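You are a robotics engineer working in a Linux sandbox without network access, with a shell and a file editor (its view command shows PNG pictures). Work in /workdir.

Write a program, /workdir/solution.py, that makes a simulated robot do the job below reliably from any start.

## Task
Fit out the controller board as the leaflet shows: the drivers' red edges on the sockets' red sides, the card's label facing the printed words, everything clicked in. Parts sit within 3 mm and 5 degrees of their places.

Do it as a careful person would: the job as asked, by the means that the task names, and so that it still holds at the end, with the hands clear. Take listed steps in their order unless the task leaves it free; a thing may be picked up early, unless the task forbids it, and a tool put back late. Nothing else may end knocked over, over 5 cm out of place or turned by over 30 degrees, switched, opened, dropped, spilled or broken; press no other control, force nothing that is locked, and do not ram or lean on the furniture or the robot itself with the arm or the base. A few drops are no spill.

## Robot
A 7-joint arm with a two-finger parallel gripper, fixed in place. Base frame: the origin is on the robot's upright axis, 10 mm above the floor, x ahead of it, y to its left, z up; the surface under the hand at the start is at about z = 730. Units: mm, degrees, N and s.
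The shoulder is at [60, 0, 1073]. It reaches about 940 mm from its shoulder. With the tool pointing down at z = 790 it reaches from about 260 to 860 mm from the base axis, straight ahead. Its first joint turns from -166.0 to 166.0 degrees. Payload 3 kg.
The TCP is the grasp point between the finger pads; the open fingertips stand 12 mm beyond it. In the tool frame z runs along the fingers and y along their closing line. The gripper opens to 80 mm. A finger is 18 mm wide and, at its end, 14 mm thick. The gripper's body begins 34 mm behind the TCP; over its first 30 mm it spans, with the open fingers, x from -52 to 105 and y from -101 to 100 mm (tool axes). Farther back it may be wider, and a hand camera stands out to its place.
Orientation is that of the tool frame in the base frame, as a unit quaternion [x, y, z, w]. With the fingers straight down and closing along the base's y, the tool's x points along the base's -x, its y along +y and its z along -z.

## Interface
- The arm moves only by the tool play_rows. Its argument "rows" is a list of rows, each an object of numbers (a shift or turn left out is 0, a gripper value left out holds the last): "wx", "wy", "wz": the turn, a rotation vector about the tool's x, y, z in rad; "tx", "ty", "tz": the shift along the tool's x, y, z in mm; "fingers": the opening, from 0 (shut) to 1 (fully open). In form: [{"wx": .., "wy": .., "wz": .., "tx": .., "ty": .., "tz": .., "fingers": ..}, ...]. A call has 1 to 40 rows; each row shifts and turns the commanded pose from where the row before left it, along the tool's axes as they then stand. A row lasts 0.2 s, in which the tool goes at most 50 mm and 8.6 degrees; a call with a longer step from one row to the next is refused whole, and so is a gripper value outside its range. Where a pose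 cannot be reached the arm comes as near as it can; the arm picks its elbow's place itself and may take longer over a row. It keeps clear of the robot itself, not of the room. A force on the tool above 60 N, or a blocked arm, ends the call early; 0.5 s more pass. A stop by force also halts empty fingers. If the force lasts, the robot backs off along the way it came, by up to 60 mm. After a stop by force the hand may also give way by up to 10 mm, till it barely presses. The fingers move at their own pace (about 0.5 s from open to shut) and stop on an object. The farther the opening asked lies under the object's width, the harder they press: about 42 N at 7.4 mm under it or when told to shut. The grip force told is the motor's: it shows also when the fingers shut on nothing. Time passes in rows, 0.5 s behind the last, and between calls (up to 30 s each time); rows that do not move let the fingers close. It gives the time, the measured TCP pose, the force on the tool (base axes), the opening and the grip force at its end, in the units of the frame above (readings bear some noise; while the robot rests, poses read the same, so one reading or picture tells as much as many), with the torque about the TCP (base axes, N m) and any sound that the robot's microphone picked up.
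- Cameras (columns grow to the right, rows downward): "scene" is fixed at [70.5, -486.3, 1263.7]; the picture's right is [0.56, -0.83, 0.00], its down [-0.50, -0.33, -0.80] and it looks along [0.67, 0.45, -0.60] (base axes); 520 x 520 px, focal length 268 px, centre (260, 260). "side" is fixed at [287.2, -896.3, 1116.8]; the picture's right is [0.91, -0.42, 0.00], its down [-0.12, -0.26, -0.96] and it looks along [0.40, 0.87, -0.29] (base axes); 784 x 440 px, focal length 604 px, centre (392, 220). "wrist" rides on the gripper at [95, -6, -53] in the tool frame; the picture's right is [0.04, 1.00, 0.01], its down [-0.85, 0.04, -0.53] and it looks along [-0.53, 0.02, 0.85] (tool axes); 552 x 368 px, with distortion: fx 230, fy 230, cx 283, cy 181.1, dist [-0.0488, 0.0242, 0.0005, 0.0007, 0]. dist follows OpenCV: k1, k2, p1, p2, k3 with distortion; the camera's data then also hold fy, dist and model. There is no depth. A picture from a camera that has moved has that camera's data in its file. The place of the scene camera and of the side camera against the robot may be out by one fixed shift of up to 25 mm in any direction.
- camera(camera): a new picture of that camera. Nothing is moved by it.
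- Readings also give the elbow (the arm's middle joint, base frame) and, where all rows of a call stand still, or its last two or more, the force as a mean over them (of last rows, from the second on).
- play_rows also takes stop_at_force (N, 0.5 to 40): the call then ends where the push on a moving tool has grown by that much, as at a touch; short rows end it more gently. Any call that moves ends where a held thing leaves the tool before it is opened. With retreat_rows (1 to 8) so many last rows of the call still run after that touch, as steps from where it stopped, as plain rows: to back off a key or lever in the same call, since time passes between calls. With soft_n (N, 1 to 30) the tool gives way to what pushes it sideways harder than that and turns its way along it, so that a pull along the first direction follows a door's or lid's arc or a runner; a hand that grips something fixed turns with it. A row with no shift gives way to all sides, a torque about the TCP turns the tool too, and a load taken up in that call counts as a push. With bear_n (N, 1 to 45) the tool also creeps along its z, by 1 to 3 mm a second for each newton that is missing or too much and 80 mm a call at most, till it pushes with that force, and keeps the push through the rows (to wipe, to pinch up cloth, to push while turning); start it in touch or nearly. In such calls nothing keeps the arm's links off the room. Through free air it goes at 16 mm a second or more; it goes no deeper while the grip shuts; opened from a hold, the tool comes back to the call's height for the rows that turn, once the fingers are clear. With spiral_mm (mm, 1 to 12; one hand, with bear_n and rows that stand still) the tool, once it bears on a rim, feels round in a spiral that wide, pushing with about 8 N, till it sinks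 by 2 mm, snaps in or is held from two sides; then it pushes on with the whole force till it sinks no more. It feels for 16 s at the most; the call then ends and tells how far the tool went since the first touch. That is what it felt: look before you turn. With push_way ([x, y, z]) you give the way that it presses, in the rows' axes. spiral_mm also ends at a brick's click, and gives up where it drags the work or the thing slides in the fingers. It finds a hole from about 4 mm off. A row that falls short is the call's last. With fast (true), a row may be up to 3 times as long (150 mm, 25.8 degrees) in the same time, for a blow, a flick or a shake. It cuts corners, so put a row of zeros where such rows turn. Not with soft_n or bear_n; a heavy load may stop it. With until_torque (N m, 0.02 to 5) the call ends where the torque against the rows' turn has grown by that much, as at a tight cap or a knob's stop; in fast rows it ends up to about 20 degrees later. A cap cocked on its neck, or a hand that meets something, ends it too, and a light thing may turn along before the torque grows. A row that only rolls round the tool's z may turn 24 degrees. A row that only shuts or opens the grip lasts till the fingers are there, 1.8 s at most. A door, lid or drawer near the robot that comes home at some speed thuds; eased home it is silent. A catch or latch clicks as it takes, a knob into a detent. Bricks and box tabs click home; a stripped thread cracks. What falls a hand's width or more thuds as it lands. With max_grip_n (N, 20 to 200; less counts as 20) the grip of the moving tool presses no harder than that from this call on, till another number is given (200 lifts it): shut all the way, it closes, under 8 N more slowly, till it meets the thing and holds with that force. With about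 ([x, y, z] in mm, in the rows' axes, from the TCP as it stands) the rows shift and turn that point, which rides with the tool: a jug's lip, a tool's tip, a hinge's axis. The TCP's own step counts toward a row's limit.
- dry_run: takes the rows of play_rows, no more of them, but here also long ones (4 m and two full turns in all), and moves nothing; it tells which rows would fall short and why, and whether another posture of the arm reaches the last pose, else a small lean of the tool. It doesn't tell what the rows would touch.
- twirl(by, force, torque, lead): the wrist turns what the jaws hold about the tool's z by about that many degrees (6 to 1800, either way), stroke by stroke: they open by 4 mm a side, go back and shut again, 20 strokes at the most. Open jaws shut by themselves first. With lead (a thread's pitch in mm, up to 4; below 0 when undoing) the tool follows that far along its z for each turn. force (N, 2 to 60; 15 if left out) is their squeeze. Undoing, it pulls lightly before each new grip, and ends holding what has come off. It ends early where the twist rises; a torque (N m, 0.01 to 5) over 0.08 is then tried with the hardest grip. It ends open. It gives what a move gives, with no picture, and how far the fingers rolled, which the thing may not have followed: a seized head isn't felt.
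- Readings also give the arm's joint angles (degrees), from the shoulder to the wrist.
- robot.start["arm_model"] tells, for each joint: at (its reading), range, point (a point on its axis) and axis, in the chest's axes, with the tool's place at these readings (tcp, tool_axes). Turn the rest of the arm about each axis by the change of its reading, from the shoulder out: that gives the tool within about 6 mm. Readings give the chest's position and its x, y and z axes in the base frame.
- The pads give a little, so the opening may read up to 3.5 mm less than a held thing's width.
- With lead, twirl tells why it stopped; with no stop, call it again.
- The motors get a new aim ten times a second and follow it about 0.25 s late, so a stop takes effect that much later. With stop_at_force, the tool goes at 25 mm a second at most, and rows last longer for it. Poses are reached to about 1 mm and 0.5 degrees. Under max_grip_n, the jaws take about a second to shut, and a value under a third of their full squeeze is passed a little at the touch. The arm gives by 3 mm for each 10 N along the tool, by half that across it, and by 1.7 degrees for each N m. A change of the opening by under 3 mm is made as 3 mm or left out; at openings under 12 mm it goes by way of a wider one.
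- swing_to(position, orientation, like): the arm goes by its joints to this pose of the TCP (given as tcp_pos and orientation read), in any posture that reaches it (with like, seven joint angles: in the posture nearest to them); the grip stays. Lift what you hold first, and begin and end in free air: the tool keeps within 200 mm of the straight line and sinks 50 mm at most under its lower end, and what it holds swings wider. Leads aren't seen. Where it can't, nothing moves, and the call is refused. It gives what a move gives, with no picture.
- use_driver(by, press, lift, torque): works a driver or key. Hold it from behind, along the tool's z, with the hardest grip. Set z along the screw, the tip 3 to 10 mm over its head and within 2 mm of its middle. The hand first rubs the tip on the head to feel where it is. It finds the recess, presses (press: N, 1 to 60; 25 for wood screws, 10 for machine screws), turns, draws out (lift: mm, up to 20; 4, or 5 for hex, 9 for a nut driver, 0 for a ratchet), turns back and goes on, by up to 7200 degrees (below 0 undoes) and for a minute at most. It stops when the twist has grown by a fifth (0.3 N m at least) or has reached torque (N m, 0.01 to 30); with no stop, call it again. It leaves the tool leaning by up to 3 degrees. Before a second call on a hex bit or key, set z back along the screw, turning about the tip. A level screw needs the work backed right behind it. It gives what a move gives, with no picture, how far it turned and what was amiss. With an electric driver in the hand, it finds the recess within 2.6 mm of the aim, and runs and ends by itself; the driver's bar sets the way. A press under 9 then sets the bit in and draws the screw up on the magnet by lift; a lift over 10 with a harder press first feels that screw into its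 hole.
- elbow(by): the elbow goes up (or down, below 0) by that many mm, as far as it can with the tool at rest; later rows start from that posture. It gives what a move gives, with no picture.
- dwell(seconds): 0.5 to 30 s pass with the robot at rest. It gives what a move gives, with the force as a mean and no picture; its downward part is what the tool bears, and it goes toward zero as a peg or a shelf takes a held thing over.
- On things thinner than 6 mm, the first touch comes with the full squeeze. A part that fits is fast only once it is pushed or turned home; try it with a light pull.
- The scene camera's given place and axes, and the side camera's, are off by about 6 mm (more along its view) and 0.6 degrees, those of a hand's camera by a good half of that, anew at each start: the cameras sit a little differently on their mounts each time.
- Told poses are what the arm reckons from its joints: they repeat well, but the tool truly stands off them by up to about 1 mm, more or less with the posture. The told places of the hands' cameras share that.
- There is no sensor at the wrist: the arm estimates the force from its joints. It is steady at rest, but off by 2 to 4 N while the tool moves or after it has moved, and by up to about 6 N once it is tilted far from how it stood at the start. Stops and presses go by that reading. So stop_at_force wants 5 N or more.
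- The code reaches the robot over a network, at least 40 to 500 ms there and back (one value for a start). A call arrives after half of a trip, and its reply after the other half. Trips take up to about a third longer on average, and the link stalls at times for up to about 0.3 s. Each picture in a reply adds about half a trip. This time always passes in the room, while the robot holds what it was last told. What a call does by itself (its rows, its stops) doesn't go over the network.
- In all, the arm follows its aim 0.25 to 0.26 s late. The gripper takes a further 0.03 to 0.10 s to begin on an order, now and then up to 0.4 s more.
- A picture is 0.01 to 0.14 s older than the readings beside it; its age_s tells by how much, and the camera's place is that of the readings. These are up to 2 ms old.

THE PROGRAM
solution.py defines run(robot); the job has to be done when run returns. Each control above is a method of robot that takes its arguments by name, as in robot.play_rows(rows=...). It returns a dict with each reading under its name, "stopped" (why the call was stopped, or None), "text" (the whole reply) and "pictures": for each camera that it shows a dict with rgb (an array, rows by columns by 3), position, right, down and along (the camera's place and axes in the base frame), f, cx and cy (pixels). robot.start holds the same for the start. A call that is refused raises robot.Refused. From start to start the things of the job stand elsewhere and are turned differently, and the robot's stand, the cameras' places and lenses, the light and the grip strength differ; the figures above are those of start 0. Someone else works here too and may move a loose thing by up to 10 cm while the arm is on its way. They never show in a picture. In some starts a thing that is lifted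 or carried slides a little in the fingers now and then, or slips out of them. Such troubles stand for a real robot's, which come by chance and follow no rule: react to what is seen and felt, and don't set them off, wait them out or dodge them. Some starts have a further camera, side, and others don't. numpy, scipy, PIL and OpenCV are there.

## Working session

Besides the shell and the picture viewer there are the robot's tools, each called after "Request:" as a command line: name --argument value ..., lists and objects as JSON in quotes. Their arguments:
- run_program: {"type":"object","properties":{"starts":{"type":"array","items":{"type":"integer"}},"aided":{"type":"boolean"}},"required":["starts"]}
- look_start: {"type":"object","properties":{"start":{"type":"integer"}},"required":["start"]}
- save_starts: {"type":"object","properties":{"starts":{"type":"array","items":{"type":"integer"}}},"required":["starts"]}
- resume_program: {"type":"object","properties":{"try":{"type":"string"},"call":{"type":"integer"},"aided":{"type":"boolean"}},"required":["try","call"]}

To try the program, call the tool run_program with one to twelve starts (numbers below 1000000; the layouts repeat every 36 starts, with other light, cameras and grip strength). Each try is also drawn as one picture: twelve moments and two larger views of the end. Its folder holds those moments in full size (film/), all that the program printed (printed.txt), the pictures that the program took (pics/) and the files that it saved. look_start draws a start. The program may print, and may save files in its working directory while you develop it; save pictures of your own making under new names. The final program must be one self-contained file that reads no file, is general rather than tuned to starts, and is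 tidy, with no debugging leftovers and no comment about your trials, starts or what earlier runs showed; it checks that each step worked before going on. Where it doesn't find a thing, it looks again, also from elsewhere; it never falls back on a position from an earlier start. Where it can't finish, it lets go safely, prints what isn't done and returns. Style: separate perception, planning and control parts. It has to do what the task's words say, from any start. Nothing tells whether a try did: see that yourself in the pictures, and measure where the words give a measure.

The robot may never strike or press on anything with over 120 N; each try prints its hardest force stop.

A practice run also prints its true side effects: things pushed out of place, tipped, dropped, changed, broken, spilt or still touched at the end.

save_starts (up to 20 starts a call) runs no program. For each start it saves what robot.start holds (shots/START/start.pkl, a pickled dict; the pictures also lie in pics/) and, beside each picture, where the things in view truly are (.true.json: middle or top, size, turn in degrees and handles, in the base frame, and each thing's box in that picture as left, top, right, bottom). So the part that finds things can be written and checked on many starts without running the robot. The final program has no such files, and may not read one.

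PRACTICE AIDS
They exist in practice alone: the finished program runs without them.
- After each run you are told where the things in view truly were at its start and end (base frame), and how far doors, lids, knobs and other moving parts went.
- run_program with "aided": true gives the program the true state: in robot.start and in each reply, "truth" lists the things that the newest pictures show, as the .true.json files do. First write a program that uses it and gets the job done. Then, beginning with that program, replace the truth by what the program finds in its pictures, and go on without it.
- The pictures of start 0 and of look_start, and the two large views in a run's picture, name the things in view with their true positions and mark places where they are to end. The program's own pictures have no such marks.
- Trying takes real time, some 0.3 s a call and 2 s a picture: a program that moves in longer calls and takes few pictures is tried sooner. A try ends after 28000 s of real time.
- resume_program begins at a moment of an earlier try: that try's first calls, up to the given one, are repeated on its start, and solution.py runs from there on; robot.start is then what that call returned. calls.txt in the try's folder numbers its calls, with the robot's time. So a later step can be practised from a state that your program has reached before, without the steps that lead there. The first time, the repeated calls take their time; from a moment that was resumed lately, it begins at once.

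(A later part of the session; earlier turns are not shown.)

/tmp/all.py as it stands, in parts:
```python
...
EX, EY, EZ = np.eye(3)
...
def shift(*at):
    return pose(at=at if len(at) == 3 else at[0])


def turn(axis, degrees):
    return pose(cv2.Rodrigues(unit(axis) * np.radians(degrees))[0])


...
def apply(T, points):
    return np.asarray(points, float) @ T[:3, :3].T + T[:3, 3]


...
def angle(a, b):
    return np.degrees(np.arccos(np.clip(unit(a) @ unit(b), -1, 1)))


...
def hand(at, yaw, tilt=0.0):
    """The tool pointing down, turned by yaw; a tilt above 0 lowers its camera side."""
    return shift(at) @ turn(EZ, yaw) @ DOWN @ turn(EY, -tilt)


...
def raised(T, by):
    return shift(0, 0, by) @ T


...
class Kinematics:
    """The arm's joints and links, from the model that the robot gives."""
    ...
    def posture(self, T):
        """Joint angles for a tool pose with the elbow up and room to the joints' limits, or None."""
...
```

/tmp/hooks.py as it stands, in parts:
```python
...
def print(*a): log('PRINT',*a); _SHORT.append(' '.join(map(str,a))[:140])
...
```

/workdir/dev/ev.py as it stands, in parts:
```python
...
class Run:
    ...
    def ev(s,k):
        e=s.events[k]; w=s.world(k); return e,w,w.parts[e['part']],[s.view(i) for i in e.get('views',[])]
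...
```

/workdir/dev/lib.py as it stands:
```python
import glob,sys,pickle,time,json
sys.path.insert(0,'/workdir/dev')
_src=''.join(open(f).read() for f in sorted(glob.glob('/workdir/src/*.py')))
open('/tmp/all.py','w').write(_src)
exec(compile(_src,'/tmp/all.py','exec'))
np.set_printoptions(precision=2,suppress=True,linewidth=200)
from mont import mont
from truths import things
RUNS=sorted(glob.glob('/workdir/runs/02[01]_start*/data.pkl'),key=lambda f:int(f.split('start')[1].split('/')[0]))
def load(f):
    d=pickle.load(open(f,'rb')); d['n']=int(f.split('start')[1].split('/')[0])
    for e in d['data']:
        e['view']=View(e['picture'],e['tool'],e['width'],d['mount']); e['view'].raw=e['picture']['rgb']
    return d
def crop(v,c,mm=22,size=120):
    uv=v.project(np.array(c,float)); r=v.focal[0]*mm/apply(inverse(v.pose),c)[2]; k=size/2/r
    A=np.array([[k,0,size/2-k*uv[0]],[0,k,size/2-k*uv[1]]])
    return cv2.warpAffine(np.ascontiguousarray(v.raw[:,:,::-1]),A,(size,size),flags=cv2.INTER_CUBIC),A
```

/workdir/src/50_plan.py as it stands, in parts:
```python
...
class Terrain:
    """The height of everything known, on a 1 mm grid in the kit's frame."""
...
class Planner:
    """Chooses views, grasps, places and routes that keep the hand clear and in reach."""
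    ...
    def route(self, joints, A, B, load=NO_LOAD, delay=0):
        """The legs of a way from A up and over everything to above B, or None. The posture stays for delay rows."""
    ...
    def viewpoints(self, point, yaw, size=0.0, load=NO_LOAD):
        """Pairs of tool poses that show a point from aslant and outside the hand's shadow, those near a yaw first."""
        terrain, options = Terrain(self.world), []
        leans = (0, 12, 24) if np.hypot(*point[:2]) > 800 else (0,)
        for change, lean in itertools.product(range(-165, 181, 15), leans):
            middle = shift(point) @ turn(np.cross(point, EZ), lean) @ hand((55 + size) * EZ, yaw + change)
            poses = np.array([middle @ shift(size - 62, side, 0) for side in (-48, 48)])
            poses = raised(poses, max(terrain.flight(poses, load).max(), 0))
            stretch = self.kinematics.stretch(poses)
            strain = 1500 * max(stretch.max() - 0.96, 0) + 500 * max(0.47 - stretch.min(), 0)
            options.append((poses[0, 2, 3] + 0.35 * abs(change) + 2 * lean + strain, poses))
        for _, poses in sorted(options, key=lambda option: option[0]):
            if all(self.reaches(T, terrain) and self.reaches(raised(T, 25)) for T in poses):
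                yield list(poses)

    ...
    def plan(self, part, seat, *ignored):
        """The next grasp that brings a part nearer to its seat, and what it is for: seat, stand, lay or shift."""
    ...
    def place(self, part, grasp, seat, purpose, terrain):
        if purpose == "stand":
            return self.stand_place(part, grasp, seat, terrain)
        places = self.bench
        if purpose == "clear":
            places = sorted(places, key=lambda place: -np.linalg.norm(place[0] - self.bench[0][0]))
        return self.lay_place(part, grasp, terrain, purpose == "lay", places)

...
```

```bash
cd /workdir; python3 - <<'EOF'
f='src/50_plan.py'; s=open(f).read()
s=s.replace('''        terrain, options = Terrain(self.world), []
        leans = (0, 12, 24) if np.hypot(*point[:2]) > 800 else (0,)
''','''        terrain, options, distance = Terrain(self.world), [], np.hypot(*point[:2])
        leans = (0, 12, 24) if distance > 800 else (0, -12, -24, -36) if distance < 380 else (0,)
''')
open(f,'w').write(s)
EOF
cd dev; cat > near3.py <<'EOF'
from ev import *
r=Run('049_start4067'); e,w,part,vs=r.ev(45); part.resting=True; K=Kinematics(r.d['start']); P=Planner(K,w)
A=hand(apply(w.kit.pose,(0,-60,120)),0); q=K.posture(A); rng=np.random.default_rng(0); m=apply(e['pose'],part.shape.middle)
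for rr in (260,285,310,335,360,385):
    out=[]
    for a in (-5,-25,-45,-60):
        part.pose=shift(*apply(turn(EZ,a),(rr,0,m[2])))@turn(EZ,rng.uniform(0,360))@shift(-m)@e['pose']
        V=next(P.viewpoints(part.middle,0),None); ok=V and [P.route(q,A,T) for T in V]
        g,why=P.plan(part,w.seats[2]); rt=back=None
        if g and ok and all(ok):
            rt=P.route(ok[1][-1].joints,V[1],raised(g.tool,27)); back=rt and P.route(K.posture(raised(g.tool,46)),raised(g.tool,46),raised(P.place(part,g,w.seats[2],why,Terrain(w,part)).tool,14))
        out.append((bool(ok and all(ok)),V and int(angle(V[0][:3,2],-EZ)),why,bool(rt),bool(back)))
    print(rr,out)
EOF
./py near3.py; cd ..; grep -h -B4 -A1 "passed its limit" runs/045_start2576/log.txt runs/03[57]_start{56,60}/log.txt 2>/dev/null | grep -v "changed by" | sed 's/(the readings.*//' | cut -c1-130
```

```text
260 [(True, 36, 'lay', True, True), (True, 36, 'stand', True, True), (True, 36, 'stand', True, True), (True, 36, 'stand', True, True)]
285 [(True, 36, 'lay', True, True), (True, 36, 'lay', True, True), (True, 36, 'lay', True, True), (True, 36, 'lay', True, True)]
310 [(True, 36, 'stand', True, True), (True, 36, 'stand', True, True), (True, 36, 'lay', True, True), (True, 36, 'stand', True, True)]
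335 [(True, 36, 'lay', True, True), (True, 36, 'stand', True, True), (True, 36, 'lay', True, True), (True, 36, 'stand', True, True)]
360 [(True, 36, 'lay', True, True), (True, 36, 'lay', True, True), (True, 35, 'stand', True, True), (True, 35, 'stand', True, True)]
385 [(True, 0, 'stand', True, True), (True, 0, 'stand', True, True), (True, 0, 'lay', True, True), (True, 0, 'lay', True, True)]
[617 976s]     lower 7.9 xy [0.4 0.2] tilt -0 F [-0.6  0.6  3.4]
[619 979s]     press 5 False h 5.7 F [-3.1 -1.   6.6]
[625 988s]     press 21 False h 4.1 F [-4.4  1.1 23.6]
[627 992s]     play_rows ['heard: snap', 'stopped in row 4: the force on the tool passed its limit at 60 N 
[627 992s]     press 50 True h 0.9 F [-4.2  0.2  2.3]
--
[718 1133s]     lower 8.2 xy [0.4 0. ] tilt 0 F [-2.2 -0.4  4. ]
[720 1136s]     press 5 False h 6.7 F [-2.5 -0.1  6.1]
[725 1144s]     press 21 False h 6.2 F [-3.6  1.3 21.5]
[731 1153s]     play_rows ['heard: snap', 'stopped in row 4: the force on the tool passed its limit at 65 N 
[731 1153s]     press 50 True h 0.9 F [-1.5 -0.7  2.7]
--
[533 806s]     lower 8.4 xy [-0.  -0.2] tilt 0 F [-1.9  1.5  4.6]
[535 808s]     press 5 False h 6.7 F [-1.2  1.3  6.3]
[540 815s]     press 21 False h 6.2 F [-1.6  2.7 21.1]
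[546 824s]     play_rows ['heard: snap', 'stopped in row 4: the force on the tool passed its limit at 72 N 
[546 824s]     press 50 True h 1.5 F [-1.6  1.9  0.5]
--
[640 958s]     lower 8.5 xy [-0.1 -0.4] tilt 0 F [-1.3  0.9  4.3]
[642 961s]     press 5 False h 6.1 F [-2.2  2.5  8.7]
[647 968s]     press 21 False h 4.9 F [-0.3  1.7 22.8]
[650 972s]     play_rows ['heard: snap', 'stopped in row 4: the force on the tool passed its limit at 61 N 
[650 972s]     press 50 True h 1.5 F [-0.8  2.6  1.6]
--
[639 1272s]     lower 7.8 xy [-0.1 -0.2] tilt 0 F [-0.1  2.7  1. ]
[641 1276s]     press 5 False h 5.6 F [1.4 2.3 5.2]
[648 1289s]     press 21 False h 4.5 F [-4.  -1.  21.3]
[651 1294s]     play_rows ['heard: snap', 'stopped in row 4: the force on the tool passed its limit at 70 N 
[651 1294s]     press 50 True h 1.0 F [ 0.3  0.1 -0.7]
```

```bash
cd /workdir; sed -i 's/0.35 \* abs(change) + 2 \* lean + strain/0.35 * abs(change) + 2 * abs(lean) + strain/' src/50_plan.py; cat src/*.py | diff - dev/final_v4.py.txt; (cd dev; ./py near3.py | sed 's/True/T/g'); cat src/*.py dev/hooks.py > solution.py
```

```text
1483,1484c1483,1484
<         terrain, options, distance = Terrain(self.world), [], np.hypot(*point[:2])
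<         leans = (0, 12, 24) if distance > 800 else (0, -12, -24, -36) if distance < 380 else (0,)
---
>         terrain, options = Terrain(self.world), []
>         leans = (0, 12, 24) if np.hypot(*point[:2]) > 800 else (0,)
1491c1491
<             options.append((poses[0, 2, 3] + 0.35 * abs(change) + 2 * abs(lean) + strain, poses))
---
>             options.append((poses[0, 2, 3] + 0.35 * abs(change) + 2 * lean + strain, poses))
260 [(T, 36, 'lay', T, T), (T, 36, 'stand', T, T), (T, 23, 'stand', T, T), (T, 23, 'stand', T, T)]
285 [(T, 24, 'lay', T, T), (T, 23, 'lay', T, T), (T, 23, 'lay', T, T), (T, 24, 'lay', T, T)]
310 [(T, 23, 'stand', T, T), (T, 23, 'stand', T, T), (T, 23, 'lay', T, T), (T, 11, 'stand', T, T)]
335 [(T, 11, 'lay', T, T), (T, 11, 'stand', T, T), (T, 11, 'lay', T, T), (T, 11, 'stand', T, T)]
360 [(T, 11, 'lay', T, T), (T, 11, 'lay', T, T), (T, 11, 'stand', T, T), (T, 0, 'stand', T, T)]
385 [(T, 0, 'stand', T, T), (T, 0, 'stand', T, T), (T, 0, 'lay', T, T), (T, 0, 'lay', T, T)]
```

Request:
resume_program --try "049_start4067" --call 396 --aided true

```text
start 4067: the program ran to its end; ended at 1207 s after 389 calls; force stops 0; side effects: controller driver0 is still touched; picture: runs/050_start4067/film.png
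truly, at the start (base frame, mm): stepper driver middle [560.0, -132.0, 758.0], turned -106.0 degrees; stepper driver middle [510.0, -69.0, 758.0], turned -6.0 degrees; stepper driver middle [621.0, -21.0, 758.0], turned -36.0 degrees; stepper driver middle [711.0, -140.0, 754.0], turned -166.0 degrees; stepper driver middle [529.0, -439.0, 758.0], turned -152.0 degrees; red fuse middle [635.0, -514.0, 754.0], turned 92.0 degrees; yellow fuse middle [528.0, -507.0, 754.0], turned 167.0 degrees; memory card middle [496.0, -525.0, 767.0], turned 89.0 degrees; two-way terminal plug middle [709.0, -190.0, 750.0], turned 44.0 degrees; four-way terminal plug middle [586.0, -515.0, 758.0], turned 35.0 degrees; fan bracket middle [650.0, -104.0, 768.0], turned -96.0 degrees; yellow towel middle [683.0, 203.0, 768.0], its own corners [[724.0, 299.0, 752.0], [615.0, 230.0, 744.0], [644.0, 85.0, 746.0], [737.0, 245.0, 759.0]], 20% lying open
truly, at the end (base frame, mm): stepper driver middle [580.0, -238.0, 809.0], turned -95.0 degrees; stepper driver middle [302.0, -55.0, 750.0], turned -103.0 degrees; stepper driver middle [621.0, -21.0, 758.0], turned -36.0 degrees; stepper driver middle [711.0, -140.0, 754.0], turned -166.0 degrees; stepper driver middle [580.0, -238.0, 774.0], turned -96.0 degrees; red fuse middle [634.0, -514.0, 754.0], turned 92.0 degrees; yellow fuse middle [528.0, -507.0, 754.0], turned 167.0 degrees; memory card middle [496.0, -525.0, 767.0], turned 89.0 degrees; two-way terminal plug middle [709.0, -190.0, 750.0], turned 44.0 degrees; four-way terminal plug middle [586.0, -515.0, 758.0], turned 35.0 degrees; fan bracket middle [650.0, -104.0, 768.0], turned -96.0 degrees; controller board middle [553.0, -280.0, 774.0], turned -96.0 degrees; controller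 kit board middle [575.0, -282.0, 752.0], turned -96.0 degrees; controller leaflet middle [826.0, -400.0, 876.0], turned -100.0 degrees
iver 1: part met something above its seat | driver 1: part slipped out | driver 1: part met something above its seat | driver 1: part met something above its seat | driver 1: part met something above its seat | driver 1: part met something above its seat | driver 1: part met something above its seat | driver 1: part met something above its seat | driver 1: part met something above its seat | ABORT [sim 1207s real 559s cpu 74s calls 389 pics 77 rss 227]
```

```bash
cd /workdir && ls && ls src dev && wc -l src/*.py && diff <(cat src/*.py) dev/final_v4.py.txt; ls runs | tail -20
```

```text
dev
log.txt
pics
runs
shots
solution.py
src
start0
dev:
base0.py
base1.py
board.pkl
collect.py
dup.py
e1.py
e2.py
e3.py
ed.py
ev.py
exp2.py
exp_cal.py
exp_mech.py
exp_swing.py
final_v1.py.txt
final_v2.py.txt
final_v3.py.txt
final_v4.py.txt
fit_board.py
fit_parts.py
fit_parts2.py
geo.py
holds.py
hooks.py
hts.py
hts2.py
hts3.py
hue.py
ins.py
jumps.py
lc
leaf4.py
lg
lib.py
mc.py
mkworlds.py
mont.py
near.py
near2.py
near3.py
pics.py
post.py
post2.py
py
rk.py
rk2.py
stick.py
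stop.py
t1.py
t2.py
t_fit.py
t_hold.py
t_ik.py
t_plan.py
t_route.py
t_slide.py
t_survey.py
thr.py
thr2.py
tl.py
truths.py
views.pkl
why.py
world0.pkl
world10.pkl
world12.pkl
world13.pkl
world16.pkl
world19.pkl
world2.pkl
world33.pkl
world34.pkl
world8.pkl
world9.pkl

src:
00_head.py
10_drawings.py
20_views.py
30_parts.py
35_world.py
40_arm_model.py
50_plan.py
60_arm.py
70_job.py
   141 src/00_head.py
   224 src/10_drawings.py
   308 src/20_views.py
   279 src/30_parts.py
   211 src/35_world.py
   113 src/40_arm_model.py
   427 src/50_plan.py
   126 src/60_arm.py
   471 src/70_job.py
  2300 total
1483,1484c1483,1484
<         terrain, options, distance = Terrain(self.world), [], np.hypot(*point[:2])
<         leans = (0, 12, 24) if distance > 800 else (0, -12, -24, -36) if distance < 380 else (0,)
---
>         terrain, options = Terrain(self.world), []
>         leans = (0, 12, 24) if np.hypot(*point[:2]) > 800 else (0,)
1491c1491
<             options.append((poses[0, 2, 3] + 0.35 * abs(change) + 2 * abs(lean) + strain, poses))
---
>             options.append((poses[0, 2, 3] + 0.35 * abs(change) + 2 * lean + strain, poses))
047_start3739
047_start3780
047_start3821
047_start3862
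047_start3903
047_start3944
048_start3985
048_start4026
048_start4067
048_start4108
048_start4149
048_start4190
048_start4231
048_start4272
048_start4313
048_start4354
048_start4395
048_start4436
049_start4067
050_start4067
```

```bash
cd /workdir && cp dev/final_v4.py.txt solution.py && cat src/70_job.py
```

```text
# ======================================================================================
# Control: the job
# ======================================================================================

class Job:
    """Finds the kit and its parts, and fits them one by one."""
    REACH_MIDDLE = (600, 0, 748)
    CALIBRATION_VIEWS = ((-90, 0, 0), (0, 0, 0), (0, -30, -65), (0, -30, 65),
                         (90, -30, -55), (90, -30, 40), (90, 0, 0), (180, 0, 0))
    FEELING = ((0, 0), (1, 0), (-1, 0), (0, 1), (0, -1), (2, 0), (-2, 0), (1, 1), (-1, 1), (1, -1), (-1, -1))
    GRASPS_BEFORE_NEW_SEARCH = 3
    TOLERANCE = 3

    def __init__(self, robot):
        self.robot, self.arm, self.kinematics = robot, Arm(robot), Kinematics(robot.start)
        self.bracket = apply(inverse(self.arm.tool), robot.start["pictures"]["wrist"]["position"])
        self.world = self.planner = self.held = self.grasp = None
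        self.lost = []

    @contextlib.contextmanager
    def attempt(self, name):
        """After a trouble in a step, tell of it and back off."""
        try:
            yield
        except Trouble as trouble:
            print(f"{name}: {trouble}; trying again.")
            self.arm.back_off()

    # ---- finding things

    def kit_guesses(self):
        """Rough poses of the kit: from the fixed cameras first, then from looks around."""
        for name in ("scene", "side"):
            if name in self.robot.start["pictures"]:
                yield spot_kit(View(self.robot.start["pictures"][name]), self.REACH_MIDDLE)[1]
        for way in (0, 35, -35, 65, -65, 15, -15):
            self.arm.move(hand(apply(turn(EZ, way), (480, 0, 1120)), way, -10), opening=80)
            yield spot_kit(self.arm.look(), self.REACH_MIDDLE)[1]

    def take_bearings(self):
        """Find the kit and measure it. Gives the views taken."""
        for kit in self.kit_guesses():
            if abs(wrap(heading(kit[:3, 1]) - heading(kit[:3, 3]))) < 70 and 420 < np.hypot(*kit[:2, 3]) < 820:
                with self.attempt("the kit"):
                    return self.measure_kit(kit)
        raise Trouble("the controller board was not found")

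    def hover(self, goal, opening=None):
        """Go through free air to a pose, ending with the elbow up: the tool's true place varies with the posture."""
        joints = self.kinematics.posture(goal)
        if joints is not None:
            self.arm.swing(goal, joints)
        self.arm.move(goal, opening=opening)

    def measure_kit(self, kit):
        """From a rough pose of the kit, measure it, the camera's seat and the leaflet. Gives the views taken."""
        arm, way, front = self.arm, heading(kit[:3, 3]), heading(kit[:3, 1])
        self.hover(hand(apply(kit, (60, -120, 270)), front, 10), opening=80)
        wide = arm.look()
        self.hover(eye_at(apply(kit, (0, -90, 210)), front, -10, self.bracket))
        near = arm.look()
        share, seen, _ = spot_controller(near, kit, USUAL_SCALE, 70)
        if share < 0.45:
            raise Trouble("the controller board is not where it seemed to be")
        kit, views, spots = shift(*seen[:2, 3], kit[2, 3] + 4) @ turn(EZ, heading(seen[:3, 0])), [], []
        for yaw, x, y in self.CALIBRATION_VIEWS:
            T = hand(apply(kit, (0, -10, 88)), way + yaw) @ shift(x, y, 0)
            if self.kinematics.posture(T) is not None:
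                self.hover(T)
                view = arm.look()
                spot = spot_controller(view, kit, USUAL_SCALE, 70)
                if spot[0] > 0.5:
                    views.append(view)
                    spots.append(spot)
        if len(views) < 5:
            raise Trouble("the controller board did not show clearly")
        kit, scale, mount = calibrate(views, spots)
        rise = self.feel_height(apply(kit, (0, 24 * scale, 18 * scale)), front + 90)
        kit, arm.mount, views = raised(kit, rise), shift(rise * views[0].told[2, :3]) @ mount, [wide, near, *views]
        for view in views:
            view.set_mount(arm.mount)
        self.world = World(views, kit, scale)
        self.planner = Planner(self.kinematics, self.world)
        return views

    def feel_height(self, point, yaw):
        """How much higher than thought a level surface lies, by a light touch with the shut fingertips."""
        arm, goal = self.arm, hand(point + 12 * EZ, yaw)
        self.hover(raised(goal, 55), opening=0)
        arm.settle(raised(goal, 16))
        height = arm.touch(raised(goal, -14)) - 14
        arm.ease()
        arm.back_off()
        arm.move(raised(goal, 55))
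        if not -12 < height < 14:
            raise Trouble("the controller board was not felt where it was seen")
        return height

    def sweep(self, spots, height):
        """Look down from above spots in the kit's frame."""
        views = []
        for x, y in spots:
            T = self.planner.overlook(apply(self.world.kit.pose, (x, y, height)), self.bracket, hand_yaw(self.arm.aim))
            if T is not None and self.route(T):
                self.travel(T, opening=80)
                views.append(self.arm.look())
        return views

    def search(self, views=()):
        """Look over the table for the parts whose places are not known, closer and wider while some are missing."""
        world, views = self.world, list(views)
        sweeps = [([(-230, 100), (0, 110), (230, 100), (260, -100), (0, -130), (-260, -100)], 235),
                  ([(-330, -20), (-200, 20), (-300, 150), (-120, 170), (120, 130), (320, 90), (190, 10), (340, -40),
                    (150, -160), (0, -20), (-150, -160)], 165),
                  ([(-400, -180), (-150, -250), (150, -250), (420, -180), (430, 40), (-250, 250), (-420, 220)], 235)]
        for (spots, height), leniency, places in zip(sweeps, (0, 0.1, 0.2), (8, 25, 50)):
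            views += self.sweep(spots, height)
            with contextlib.suppress(Trouble):
                self.follow_kit(best_views(views, world.board.middle, 2), world.board.middle)
            self.forget_moved(views)
            missing = sorted((part for part in world.parts if part.pose is None),
                             key=lambda part: (SEARCH_ORDER.index(part.colour), -part.shape.radius))
            survey = Survey(views, world, {part.colour for part in missing})
            for part in missing:
                sighting = survey.sight(part, places)
                if sighting and not self.accept(part, sighting, 0.1) and sighting.merit > 0.4:
                    self.inspect(part, apply(sighting.pose, part.shape.middle), leniency)
                if part.pose is not None:
                    survey.strike_out(part)
                if world.heaps is None:
                    world.heaps = survey.heaps()
                    survey.strike_out(world.heaps)
            self.lost = [part for part in world.parts if part.pose is None]
            if not self.lost:
                return

    def follow_kit(self, views, point):
        """Find the kit again from views of the controller, also if it has been moved far."""
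        world = self.world
        if not views or world.follow(views, point):
            return
        share, T, _ = spot_controller(views[0], world.board.pose, world.scale, 130)
        if share > 0.5:
            world.move_kit(T)
        if not world.follow(views, point):
            raise Trouble("the controller board is not where it was")

    def forget_moved(self, views):
        for part in self.world.parts:
            if part.pose is not None and not part.seated and colour_misses(views, self.world, part):
                part.pose = None

    @staticmethod
    def accept(part, sighting, caution=0.0):
        sure = sighting is not None and sighting.merit > LEAST_MERIT[part.kind] + caution
        part.pose, part.resting = (sighting.pose, sighting.resting) if sure else (None, False)
        return sure

    def look_at(self, point, yaw, size=0.0):
        views = []
        for poses in itertools.islice(self.planner.viewpoints(point, yaw, size, self.load()), 8):
            for T in sorted(poses, key=lambda T: gap(T, self.arm.aim)[0]):
                if self.route(T):
                    self.travel(T)
                    views.append(self.arm.look())
            if len(views) > 1:
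                return views
        raise Trouble("there is no way to look at a place")

    def inspect(self, part, point, leniency=0.0):
        """Measure the pose of a part that lies near a point. Tells whether it is there."""
        world, size, views = self.world, 45 * (part.kind == "fan"), []
        upright = part.pose is not None and angle(part.pose[:3, 2], EZ) < 20
        yaw = heading(part.pose[:3, 0]) + 180 if upright else hand_yaw(self.arm.aim)
        for _ in range(2):
            views += self.look_at(point, yaw, size)
            if world.beyond(world.kit, point) < 45:
                world.follow(views, point)
            sighting = Finder(views, world, part, point).search()
            if sighting.merit < LEAST_MERIT[part.kind] + 0.3:
                others = Survey(views, world, [part.colour], point, (110, 110)).sight(part, 2)
                sighting = max(filter(None, (sighting, others)), key=lambda found: found.merit)
            middle = apply(sighting.pose, part.shape.middle)
            plain = (sighting.resting and sighting.merit > LEAST_MERIT[part.kind] + 0.2
                     and np.linalg.norm(middle - point) < 30)
            if plain or sighting.merit < 0.4:
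                break
            point, yaw = middle, hand_yaw(self.arm.aim)
            yaw += 90 if yaw < heading(point) + 45 else -90
        expected = part.pose is not None and np.linalg.norm(middle - part.middle) < 6
        self.accept(part, sighting, -0.25 if expected else -leniency)
        self.forget_moved(views)
        return part.pose is not None

    # ---- handling parts

    def load(self):
        return apply(self.grasp.hold, self.held.shape.skin.points[::5]) if self.held else NO_LOAD

    def route(self, goal, delay=0):
        return self.planner.route(self.arm.joints, self.arm.aim, goal, self.load(), delay)

    def travel(self, goal, opening=None):
        """Take the hand over everything and feel its way down to a pose; plan anew where the posture goes astray."""
        for delay in (0, 3, 3, 5, 5, 8, 12, 20):
            legs = self.route(goal, delay) or self.route(goal)
            if legs is None:
                break
            if all(self.go(leg, opening) for leg in legs):
                if self.arm.above(goal) > 2 and self.arm.lower(goal, 5, 15) > 3:
                    raise Trouble("the hand met something on the way down")
                return
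        raise Trouble("there is no route for the hand")

    def go(self, leg, opening):
        """Go one leg of a route. Tells whether it ended as foreseen."""
        if leg.poses:
            self.arm.move(*leg.poses, opening=opening)
        elif not self.arm.swing(self.kinematics.forward(leg.joints)[0], leg.joints):
            return False
        if self.held and self.arm.width < 0.4:
            raise Trouble("the part slipped out")
        return np.abs(self.arm.joints - leg.joints).max() < 25

    def pick(self, part, grasp):
        arm, world, above, middle = self.arm, self.world, raised(grasp.tool, 27), part.middle
        self.planner.failed.append(grasp.tool)
        self.travel(above, opening=grasp.opening)
        arm.settle(above)
        bottom = raised(grasp.tool, -3.5 * from_floor(part, grasp))
        if arm.lower(raised(grasp.tool, 2.5), 4, 9) < 1.5:
            arm.creep(bottom)
        if arm.above(grasp.tool) > 2:
            raise Trouble("the fingers met something on the way down")
        arm.grip(0)
        foot = -part.shape.corners[:, 2].min() * (abs(grasp.hold[1, 2]) > 0.7)
        widest = grasp.opening - 3 if grasp.skew else grasp.width + 1.5
        if not max(grasp.width - foot - 2.8, 0.4) < arm.width < widest:
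            arm.grip(grasp.opening)
            raise Trouble("the fingers did not close on the part as planned")
        off = inverse(arm.tool) @ grasp.tool
        self.held, part.pose = part, None
        self.grasp = grasp._replace(hold=twist(np.r_[off[:3, 3], rotvec(off)] * [1, 0, 1, 0, 1, 0]) @ grasp.hold,
                                    width=max(grasp.width, arm.width))
        if world.beyond(world.board, middle) < 12:
            self.lift_off_board()
        arm.move(raised(grasp.tool, 16), step=8)

    def lift_off_board(self):
        """Lift the held part a little, and put it back if the controller comes up with it."""
        arm, views, start = self.arm, [], self.arm.aim
        for height in (0, 9):
            arm.move(raised(start, height), step=2)
            views.append(arm.look())
        if board_came_along(*views, self.world, self.held, self.grasp.hold):
            arm.lower(start, 2, 12)
            self.release(9)
            raise Trouble("the part sticks to the controller")

    def check_hold(self, views):
        self.grasp = self.grasp._replace(hold=find_hold(views, self.world, self.held, self.grasp.hold))

    def release(self, play):
        self.arm.grip(self.grasp.width + play)
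        self.held.pose, self.held.resting = self.arm.tool @ self.grasp.hold, False
        self.held, self.planner.failed = None, []
        self.arm.move(raised(self.arm.aim, 24), step=12)

    def put(self, seat, purpose):
        """Stand or lay the held part down."""
        arm, part = self.arm, self.held
        stands = self.world.stands(part.kind)
        if purpose == "stand" and stands:
            point = np.mean(stands, 0)[:3, 3]
            views = self.look_at(point, heading(self.world.kit.pose[:3, 1]))
            self.world.follow(views, point)
        else:
            self.travel(raised(arm.aim, 30))
            views = [arm.look()]
        self.check_hold(views)
        terrain = Terrain(self.world)
        places = (self.planner.place(part, self.grasp, seat, way, terrain) for way in (purpose, "lay", "shift"))
        place = next(filter(None, places), None)
        if place is None:
            raise Trouble("there is no room to put the part down")
        self.travel(raised(place.tool, place.entry + 14))
        for x, y in self.FEELING if place.entry else self.FEELING[:1]:
            goal = shift(self.world.kit.pose[:3, :3] @ (1.6 * y, 1.1 * x, 0)) @ place.tool
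            if arm.lower(raised(goal, place.entry + 2.5), 4, 8) < 1.5:
                if place.entry:
                    arm.settle(raised(goal, place.entry + 2))
                arm.creep(goal)
            if not place.entry or arm.above(goal) < 2.2:
                return self.release(10 if place.entry else 14)
            arm.move(raised(arm.aim, 4))
        raise Trouble("the part did not go into its holder")

    def insert(self, seat):
        """Push the held part into its seat and let go. Tells whether it clicked."""
        arm, world = self.arm, self.world
        for x, y in self.FEELING[:7]:
            views = self.look_at(world.home(seat)[:3, 3], hand_yaw(world.home(seat) @ inverse(self.grasp.hold)))
            self.follow_kit(views, world.home(seat)[:3, 3])
            self.check_hold(views)
            if not self.planner.may_seat(self.held, self.grasp):
                raise Trouble("the part has slid in the fingers")
            goal = world.home(seat) @ inverse(self.grasp.hold) @ shift(1.3 * x, 1.3 * y, 0)
            self.travel(raised(goal, seat.depth + 14))
            if self.push_in(goal, seat.depth):
                clicked = arm.clicked
                self.release(9)
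                return clicked
        raise Trouble("the part did not go into its seat")

    def push_in(self, goal, depth):
        """One try to push the held part home at a tool pose. Tells whether it went in; if not, it is lifted again."""
        arm, inside = self.arm, 4.2 if self.held.kind == "fan" else depth - 1.8
        if arm.lower(raised(goal, depth + 3.5), 4, 8) > 1.5:
            raise Trouble("the part met something above its seat")
        arm.settle(raised(goal, depth + 2.2))
        rest, lowest, arm.clicked = arm.force, goal[2, 3] - 3.5, False
        touch = arm.touch(raised(goal, -1)) - 1
        arm.press(rest, 21, lowest)
        if arm.above(goal) < inside or self.held.kind != "fan" and touch - arm.above(goal) > 0.7:
            arm.press(rest, 50, lowest)
        slid_on = arm.tool[2, 3] < lowest
        arm.ease()
        if not arm.clicked and not slid_on:
            arm.move(raised(arm.aim, depth + 4 - arm.above(goal)), step=3)
            return False
        return True

    def press_top(self, part, seat):
        """Press a part that stands in its seat with the shut fingertips. Tells whether it then is home."""
        arm = self.arm
        goal = self.world.home(seat) @ hand((0, 0, part.shape.corners[:, 2].max() + 12), 180)
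        goal = goal if self.planner.reaches(goal) else goal @ HALF_TURN
        self.travel(raised(goal, seat.depth + 5), opening=0)
        arm.settle(raised(goal, seat.depth + 5))
        rest, arm.clicked = arm.force, False
        arm.touch(raised(goal, -1))
        arm.press(rest, 48, goal[2, 3] - 3)
        home = arm.clicked or -2 < arm.above(goal) < self.TOLERANCE
        arm.ease()
        arm.move(raised(arm.aim, seat.depth + 15), step=10)
        return home

    def check_seat(self, part, seat):
        """Look at a part in its seat. Gives how far off home it is in mm and degrees, or None if it is not there."""
        world = self.world
        middle, front = apply(world.home(seat), part.shape.middle), heading(world.board.pose[:3, 1])
        views = self.look_at(middle, front + 45 * (part.kind != "card"), 45 * (part.kind == "fan"))
        world.follow(views, middle)
        sighting = Finder(views, world, part, middle).refine(world.home(seat), False, loyalty=0.1)
        if sighting.merit < 0.85:
            return None
        part.pose = sighting.pose
        return gap(sighting.pose, world.home(seat))

    def fit(self, seat):
        """Bring a part into a seat, by as many regrasps as it takes."""
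        world, planner, part, setbacks, moves = self.world, self.planner, None, [], []
        if not any(other.shape is seat.shape for other in world.loose()):
            self.lost = []
        for _ in range(24):
            with self.attempt(seat.name):
                self.free_hand()
                missing = any(other.pose is None for other in world.parts if other not in self.lost)
                if missing or len(planner.failed) == self.GRASPS_BEFORE_NEW_SEARCH:
                    self.wipe_fingers()
                    self.search()
                choices = [other for other in world.loose() if other.shape is seat.shape]
                if not choices:
                    return
                part = min(choices, key=lambda other: (setbacks.count(other), other is not part,
                                                       np.linalg.norm(other.middle - planner.bench[0][0])))
                if not self.inspect(part, part.middle):
                    continue
                if world.in_seat(part, seat) and self.finish_seat(part, seat, False):
                    return
                grasp, purpose = planner.plan(part, seat)
                moves = [] if purpose == "seat" else [*moves, (part, purpose == "stand")]
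                if grasp is None:
                    setbacks.append(part)
                    self.make_room(planner.hindrance(part, seat, "seat", "stand", "lay", "shift"))
                    continue
                lays, stands = moves.count((part, False)), moves.count((part, True))
                if purpose != "stand" and lays > 1 and self.make_room(planner.hindrance(part, seat, "seat", "stand")):
                    continue
                if max(lays, stands) > 2:
                    planner.shun(part.middle)
                self.pick(part, grasp)
                if purpose != "seat":
                    self.put(seat, purpose)
                elif self.finish_seat(part, seat, self.insert(seat)):
                    return

    def finish_seat(self, part, seat, clicked):
        """Make sure by sight, and in doubt by a press, that a part is home."""
        off = self.check_seat(part, seat)
        if off and off[1] > 90:
            raise Trouble("the part sits the wrong way round")
        seen = off and self.world.in_seat(part, seat)
        home = clicked and seen and off[0] < self.TOLERANCE
        if not home and (clicked or seen):
            home = self.press_top(part, seat) or clicked and seen
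        if home:
            part.pose, part.seated, seat.part = self.world.home(seat), True, part
        return part.seated

    def make_room(self, other):
        """Move a part that is in the way to the far end of the bench. Tells whether there was one."""
        if other and self.inspect(other, other.middle):
            grasp, purpose = self.planner.plan(other, None)
            if grasp:
                self.pick(other, grasp)
                self.put(None, purpose)
        return other is not None

    def wipe_fingers(self):
        """If a part has stuck to a pad, strip it off on the bench."""
        self.arm.grip(0)
        spot = self.planner.bare_spot()
        if self.arm.width > 0.4 and spot is not None:
            self.travel(raised(spot, 35))
            self.arm.grip(60)
            self.arm.lower(raised(spot, -1), 2, 18)
            self.arm.move(raised(spot, 35), step=12)

    def free_hand(self):
        """After a trouble: lay a part that is still held on the bench, or look where it fell."""
        part, below = self.held, np.r_[self.arm.tool[:2, 3], self.world.table + 12]
        if part and self.arm.width > 0.4:
            self.planner.shun(below)
            self.put(None, "lay")
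        elif part:
            self.held = None
            self.inspect(part, below)

    def work(self):
        views = self.take_bearings()
        with self.attempt("the search"):
            self.search(views)
        for seat in self.world.seats:
            self.fit(seat)

    def leave(self):
        """Let go of whatever is held, and take the hand clear of the work."""
        with contextlib.suppress(Trouble):
            self.free_hand()
        if self.held:
            with contextlib.suppress(Trouble):
                self.arm.lower(raised(self.arm.aim, self.world.table + 12 - self.arm.aim[2, 3]), 4, 6)
                self.release(12)
        self.travel(hand(apply(self.world.kit.pose, (0, -110, 170)), hand_yaw(self.arm.aim)))


def run(robot):
    job = Job(robot)
    for step in (job.work, job.leave):
        try:
            step()
        except Exception as trouble:
            print("Stopped:", trouble)
        if job.planner is None:
            print("Not done: nothing is fitted.")
            return
    undone = [seat.name for seat in job.world.seats if seat.part is None]
    print("Not done: " + ", ".join(undone) if undone else "All parts are clicked in.")
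```

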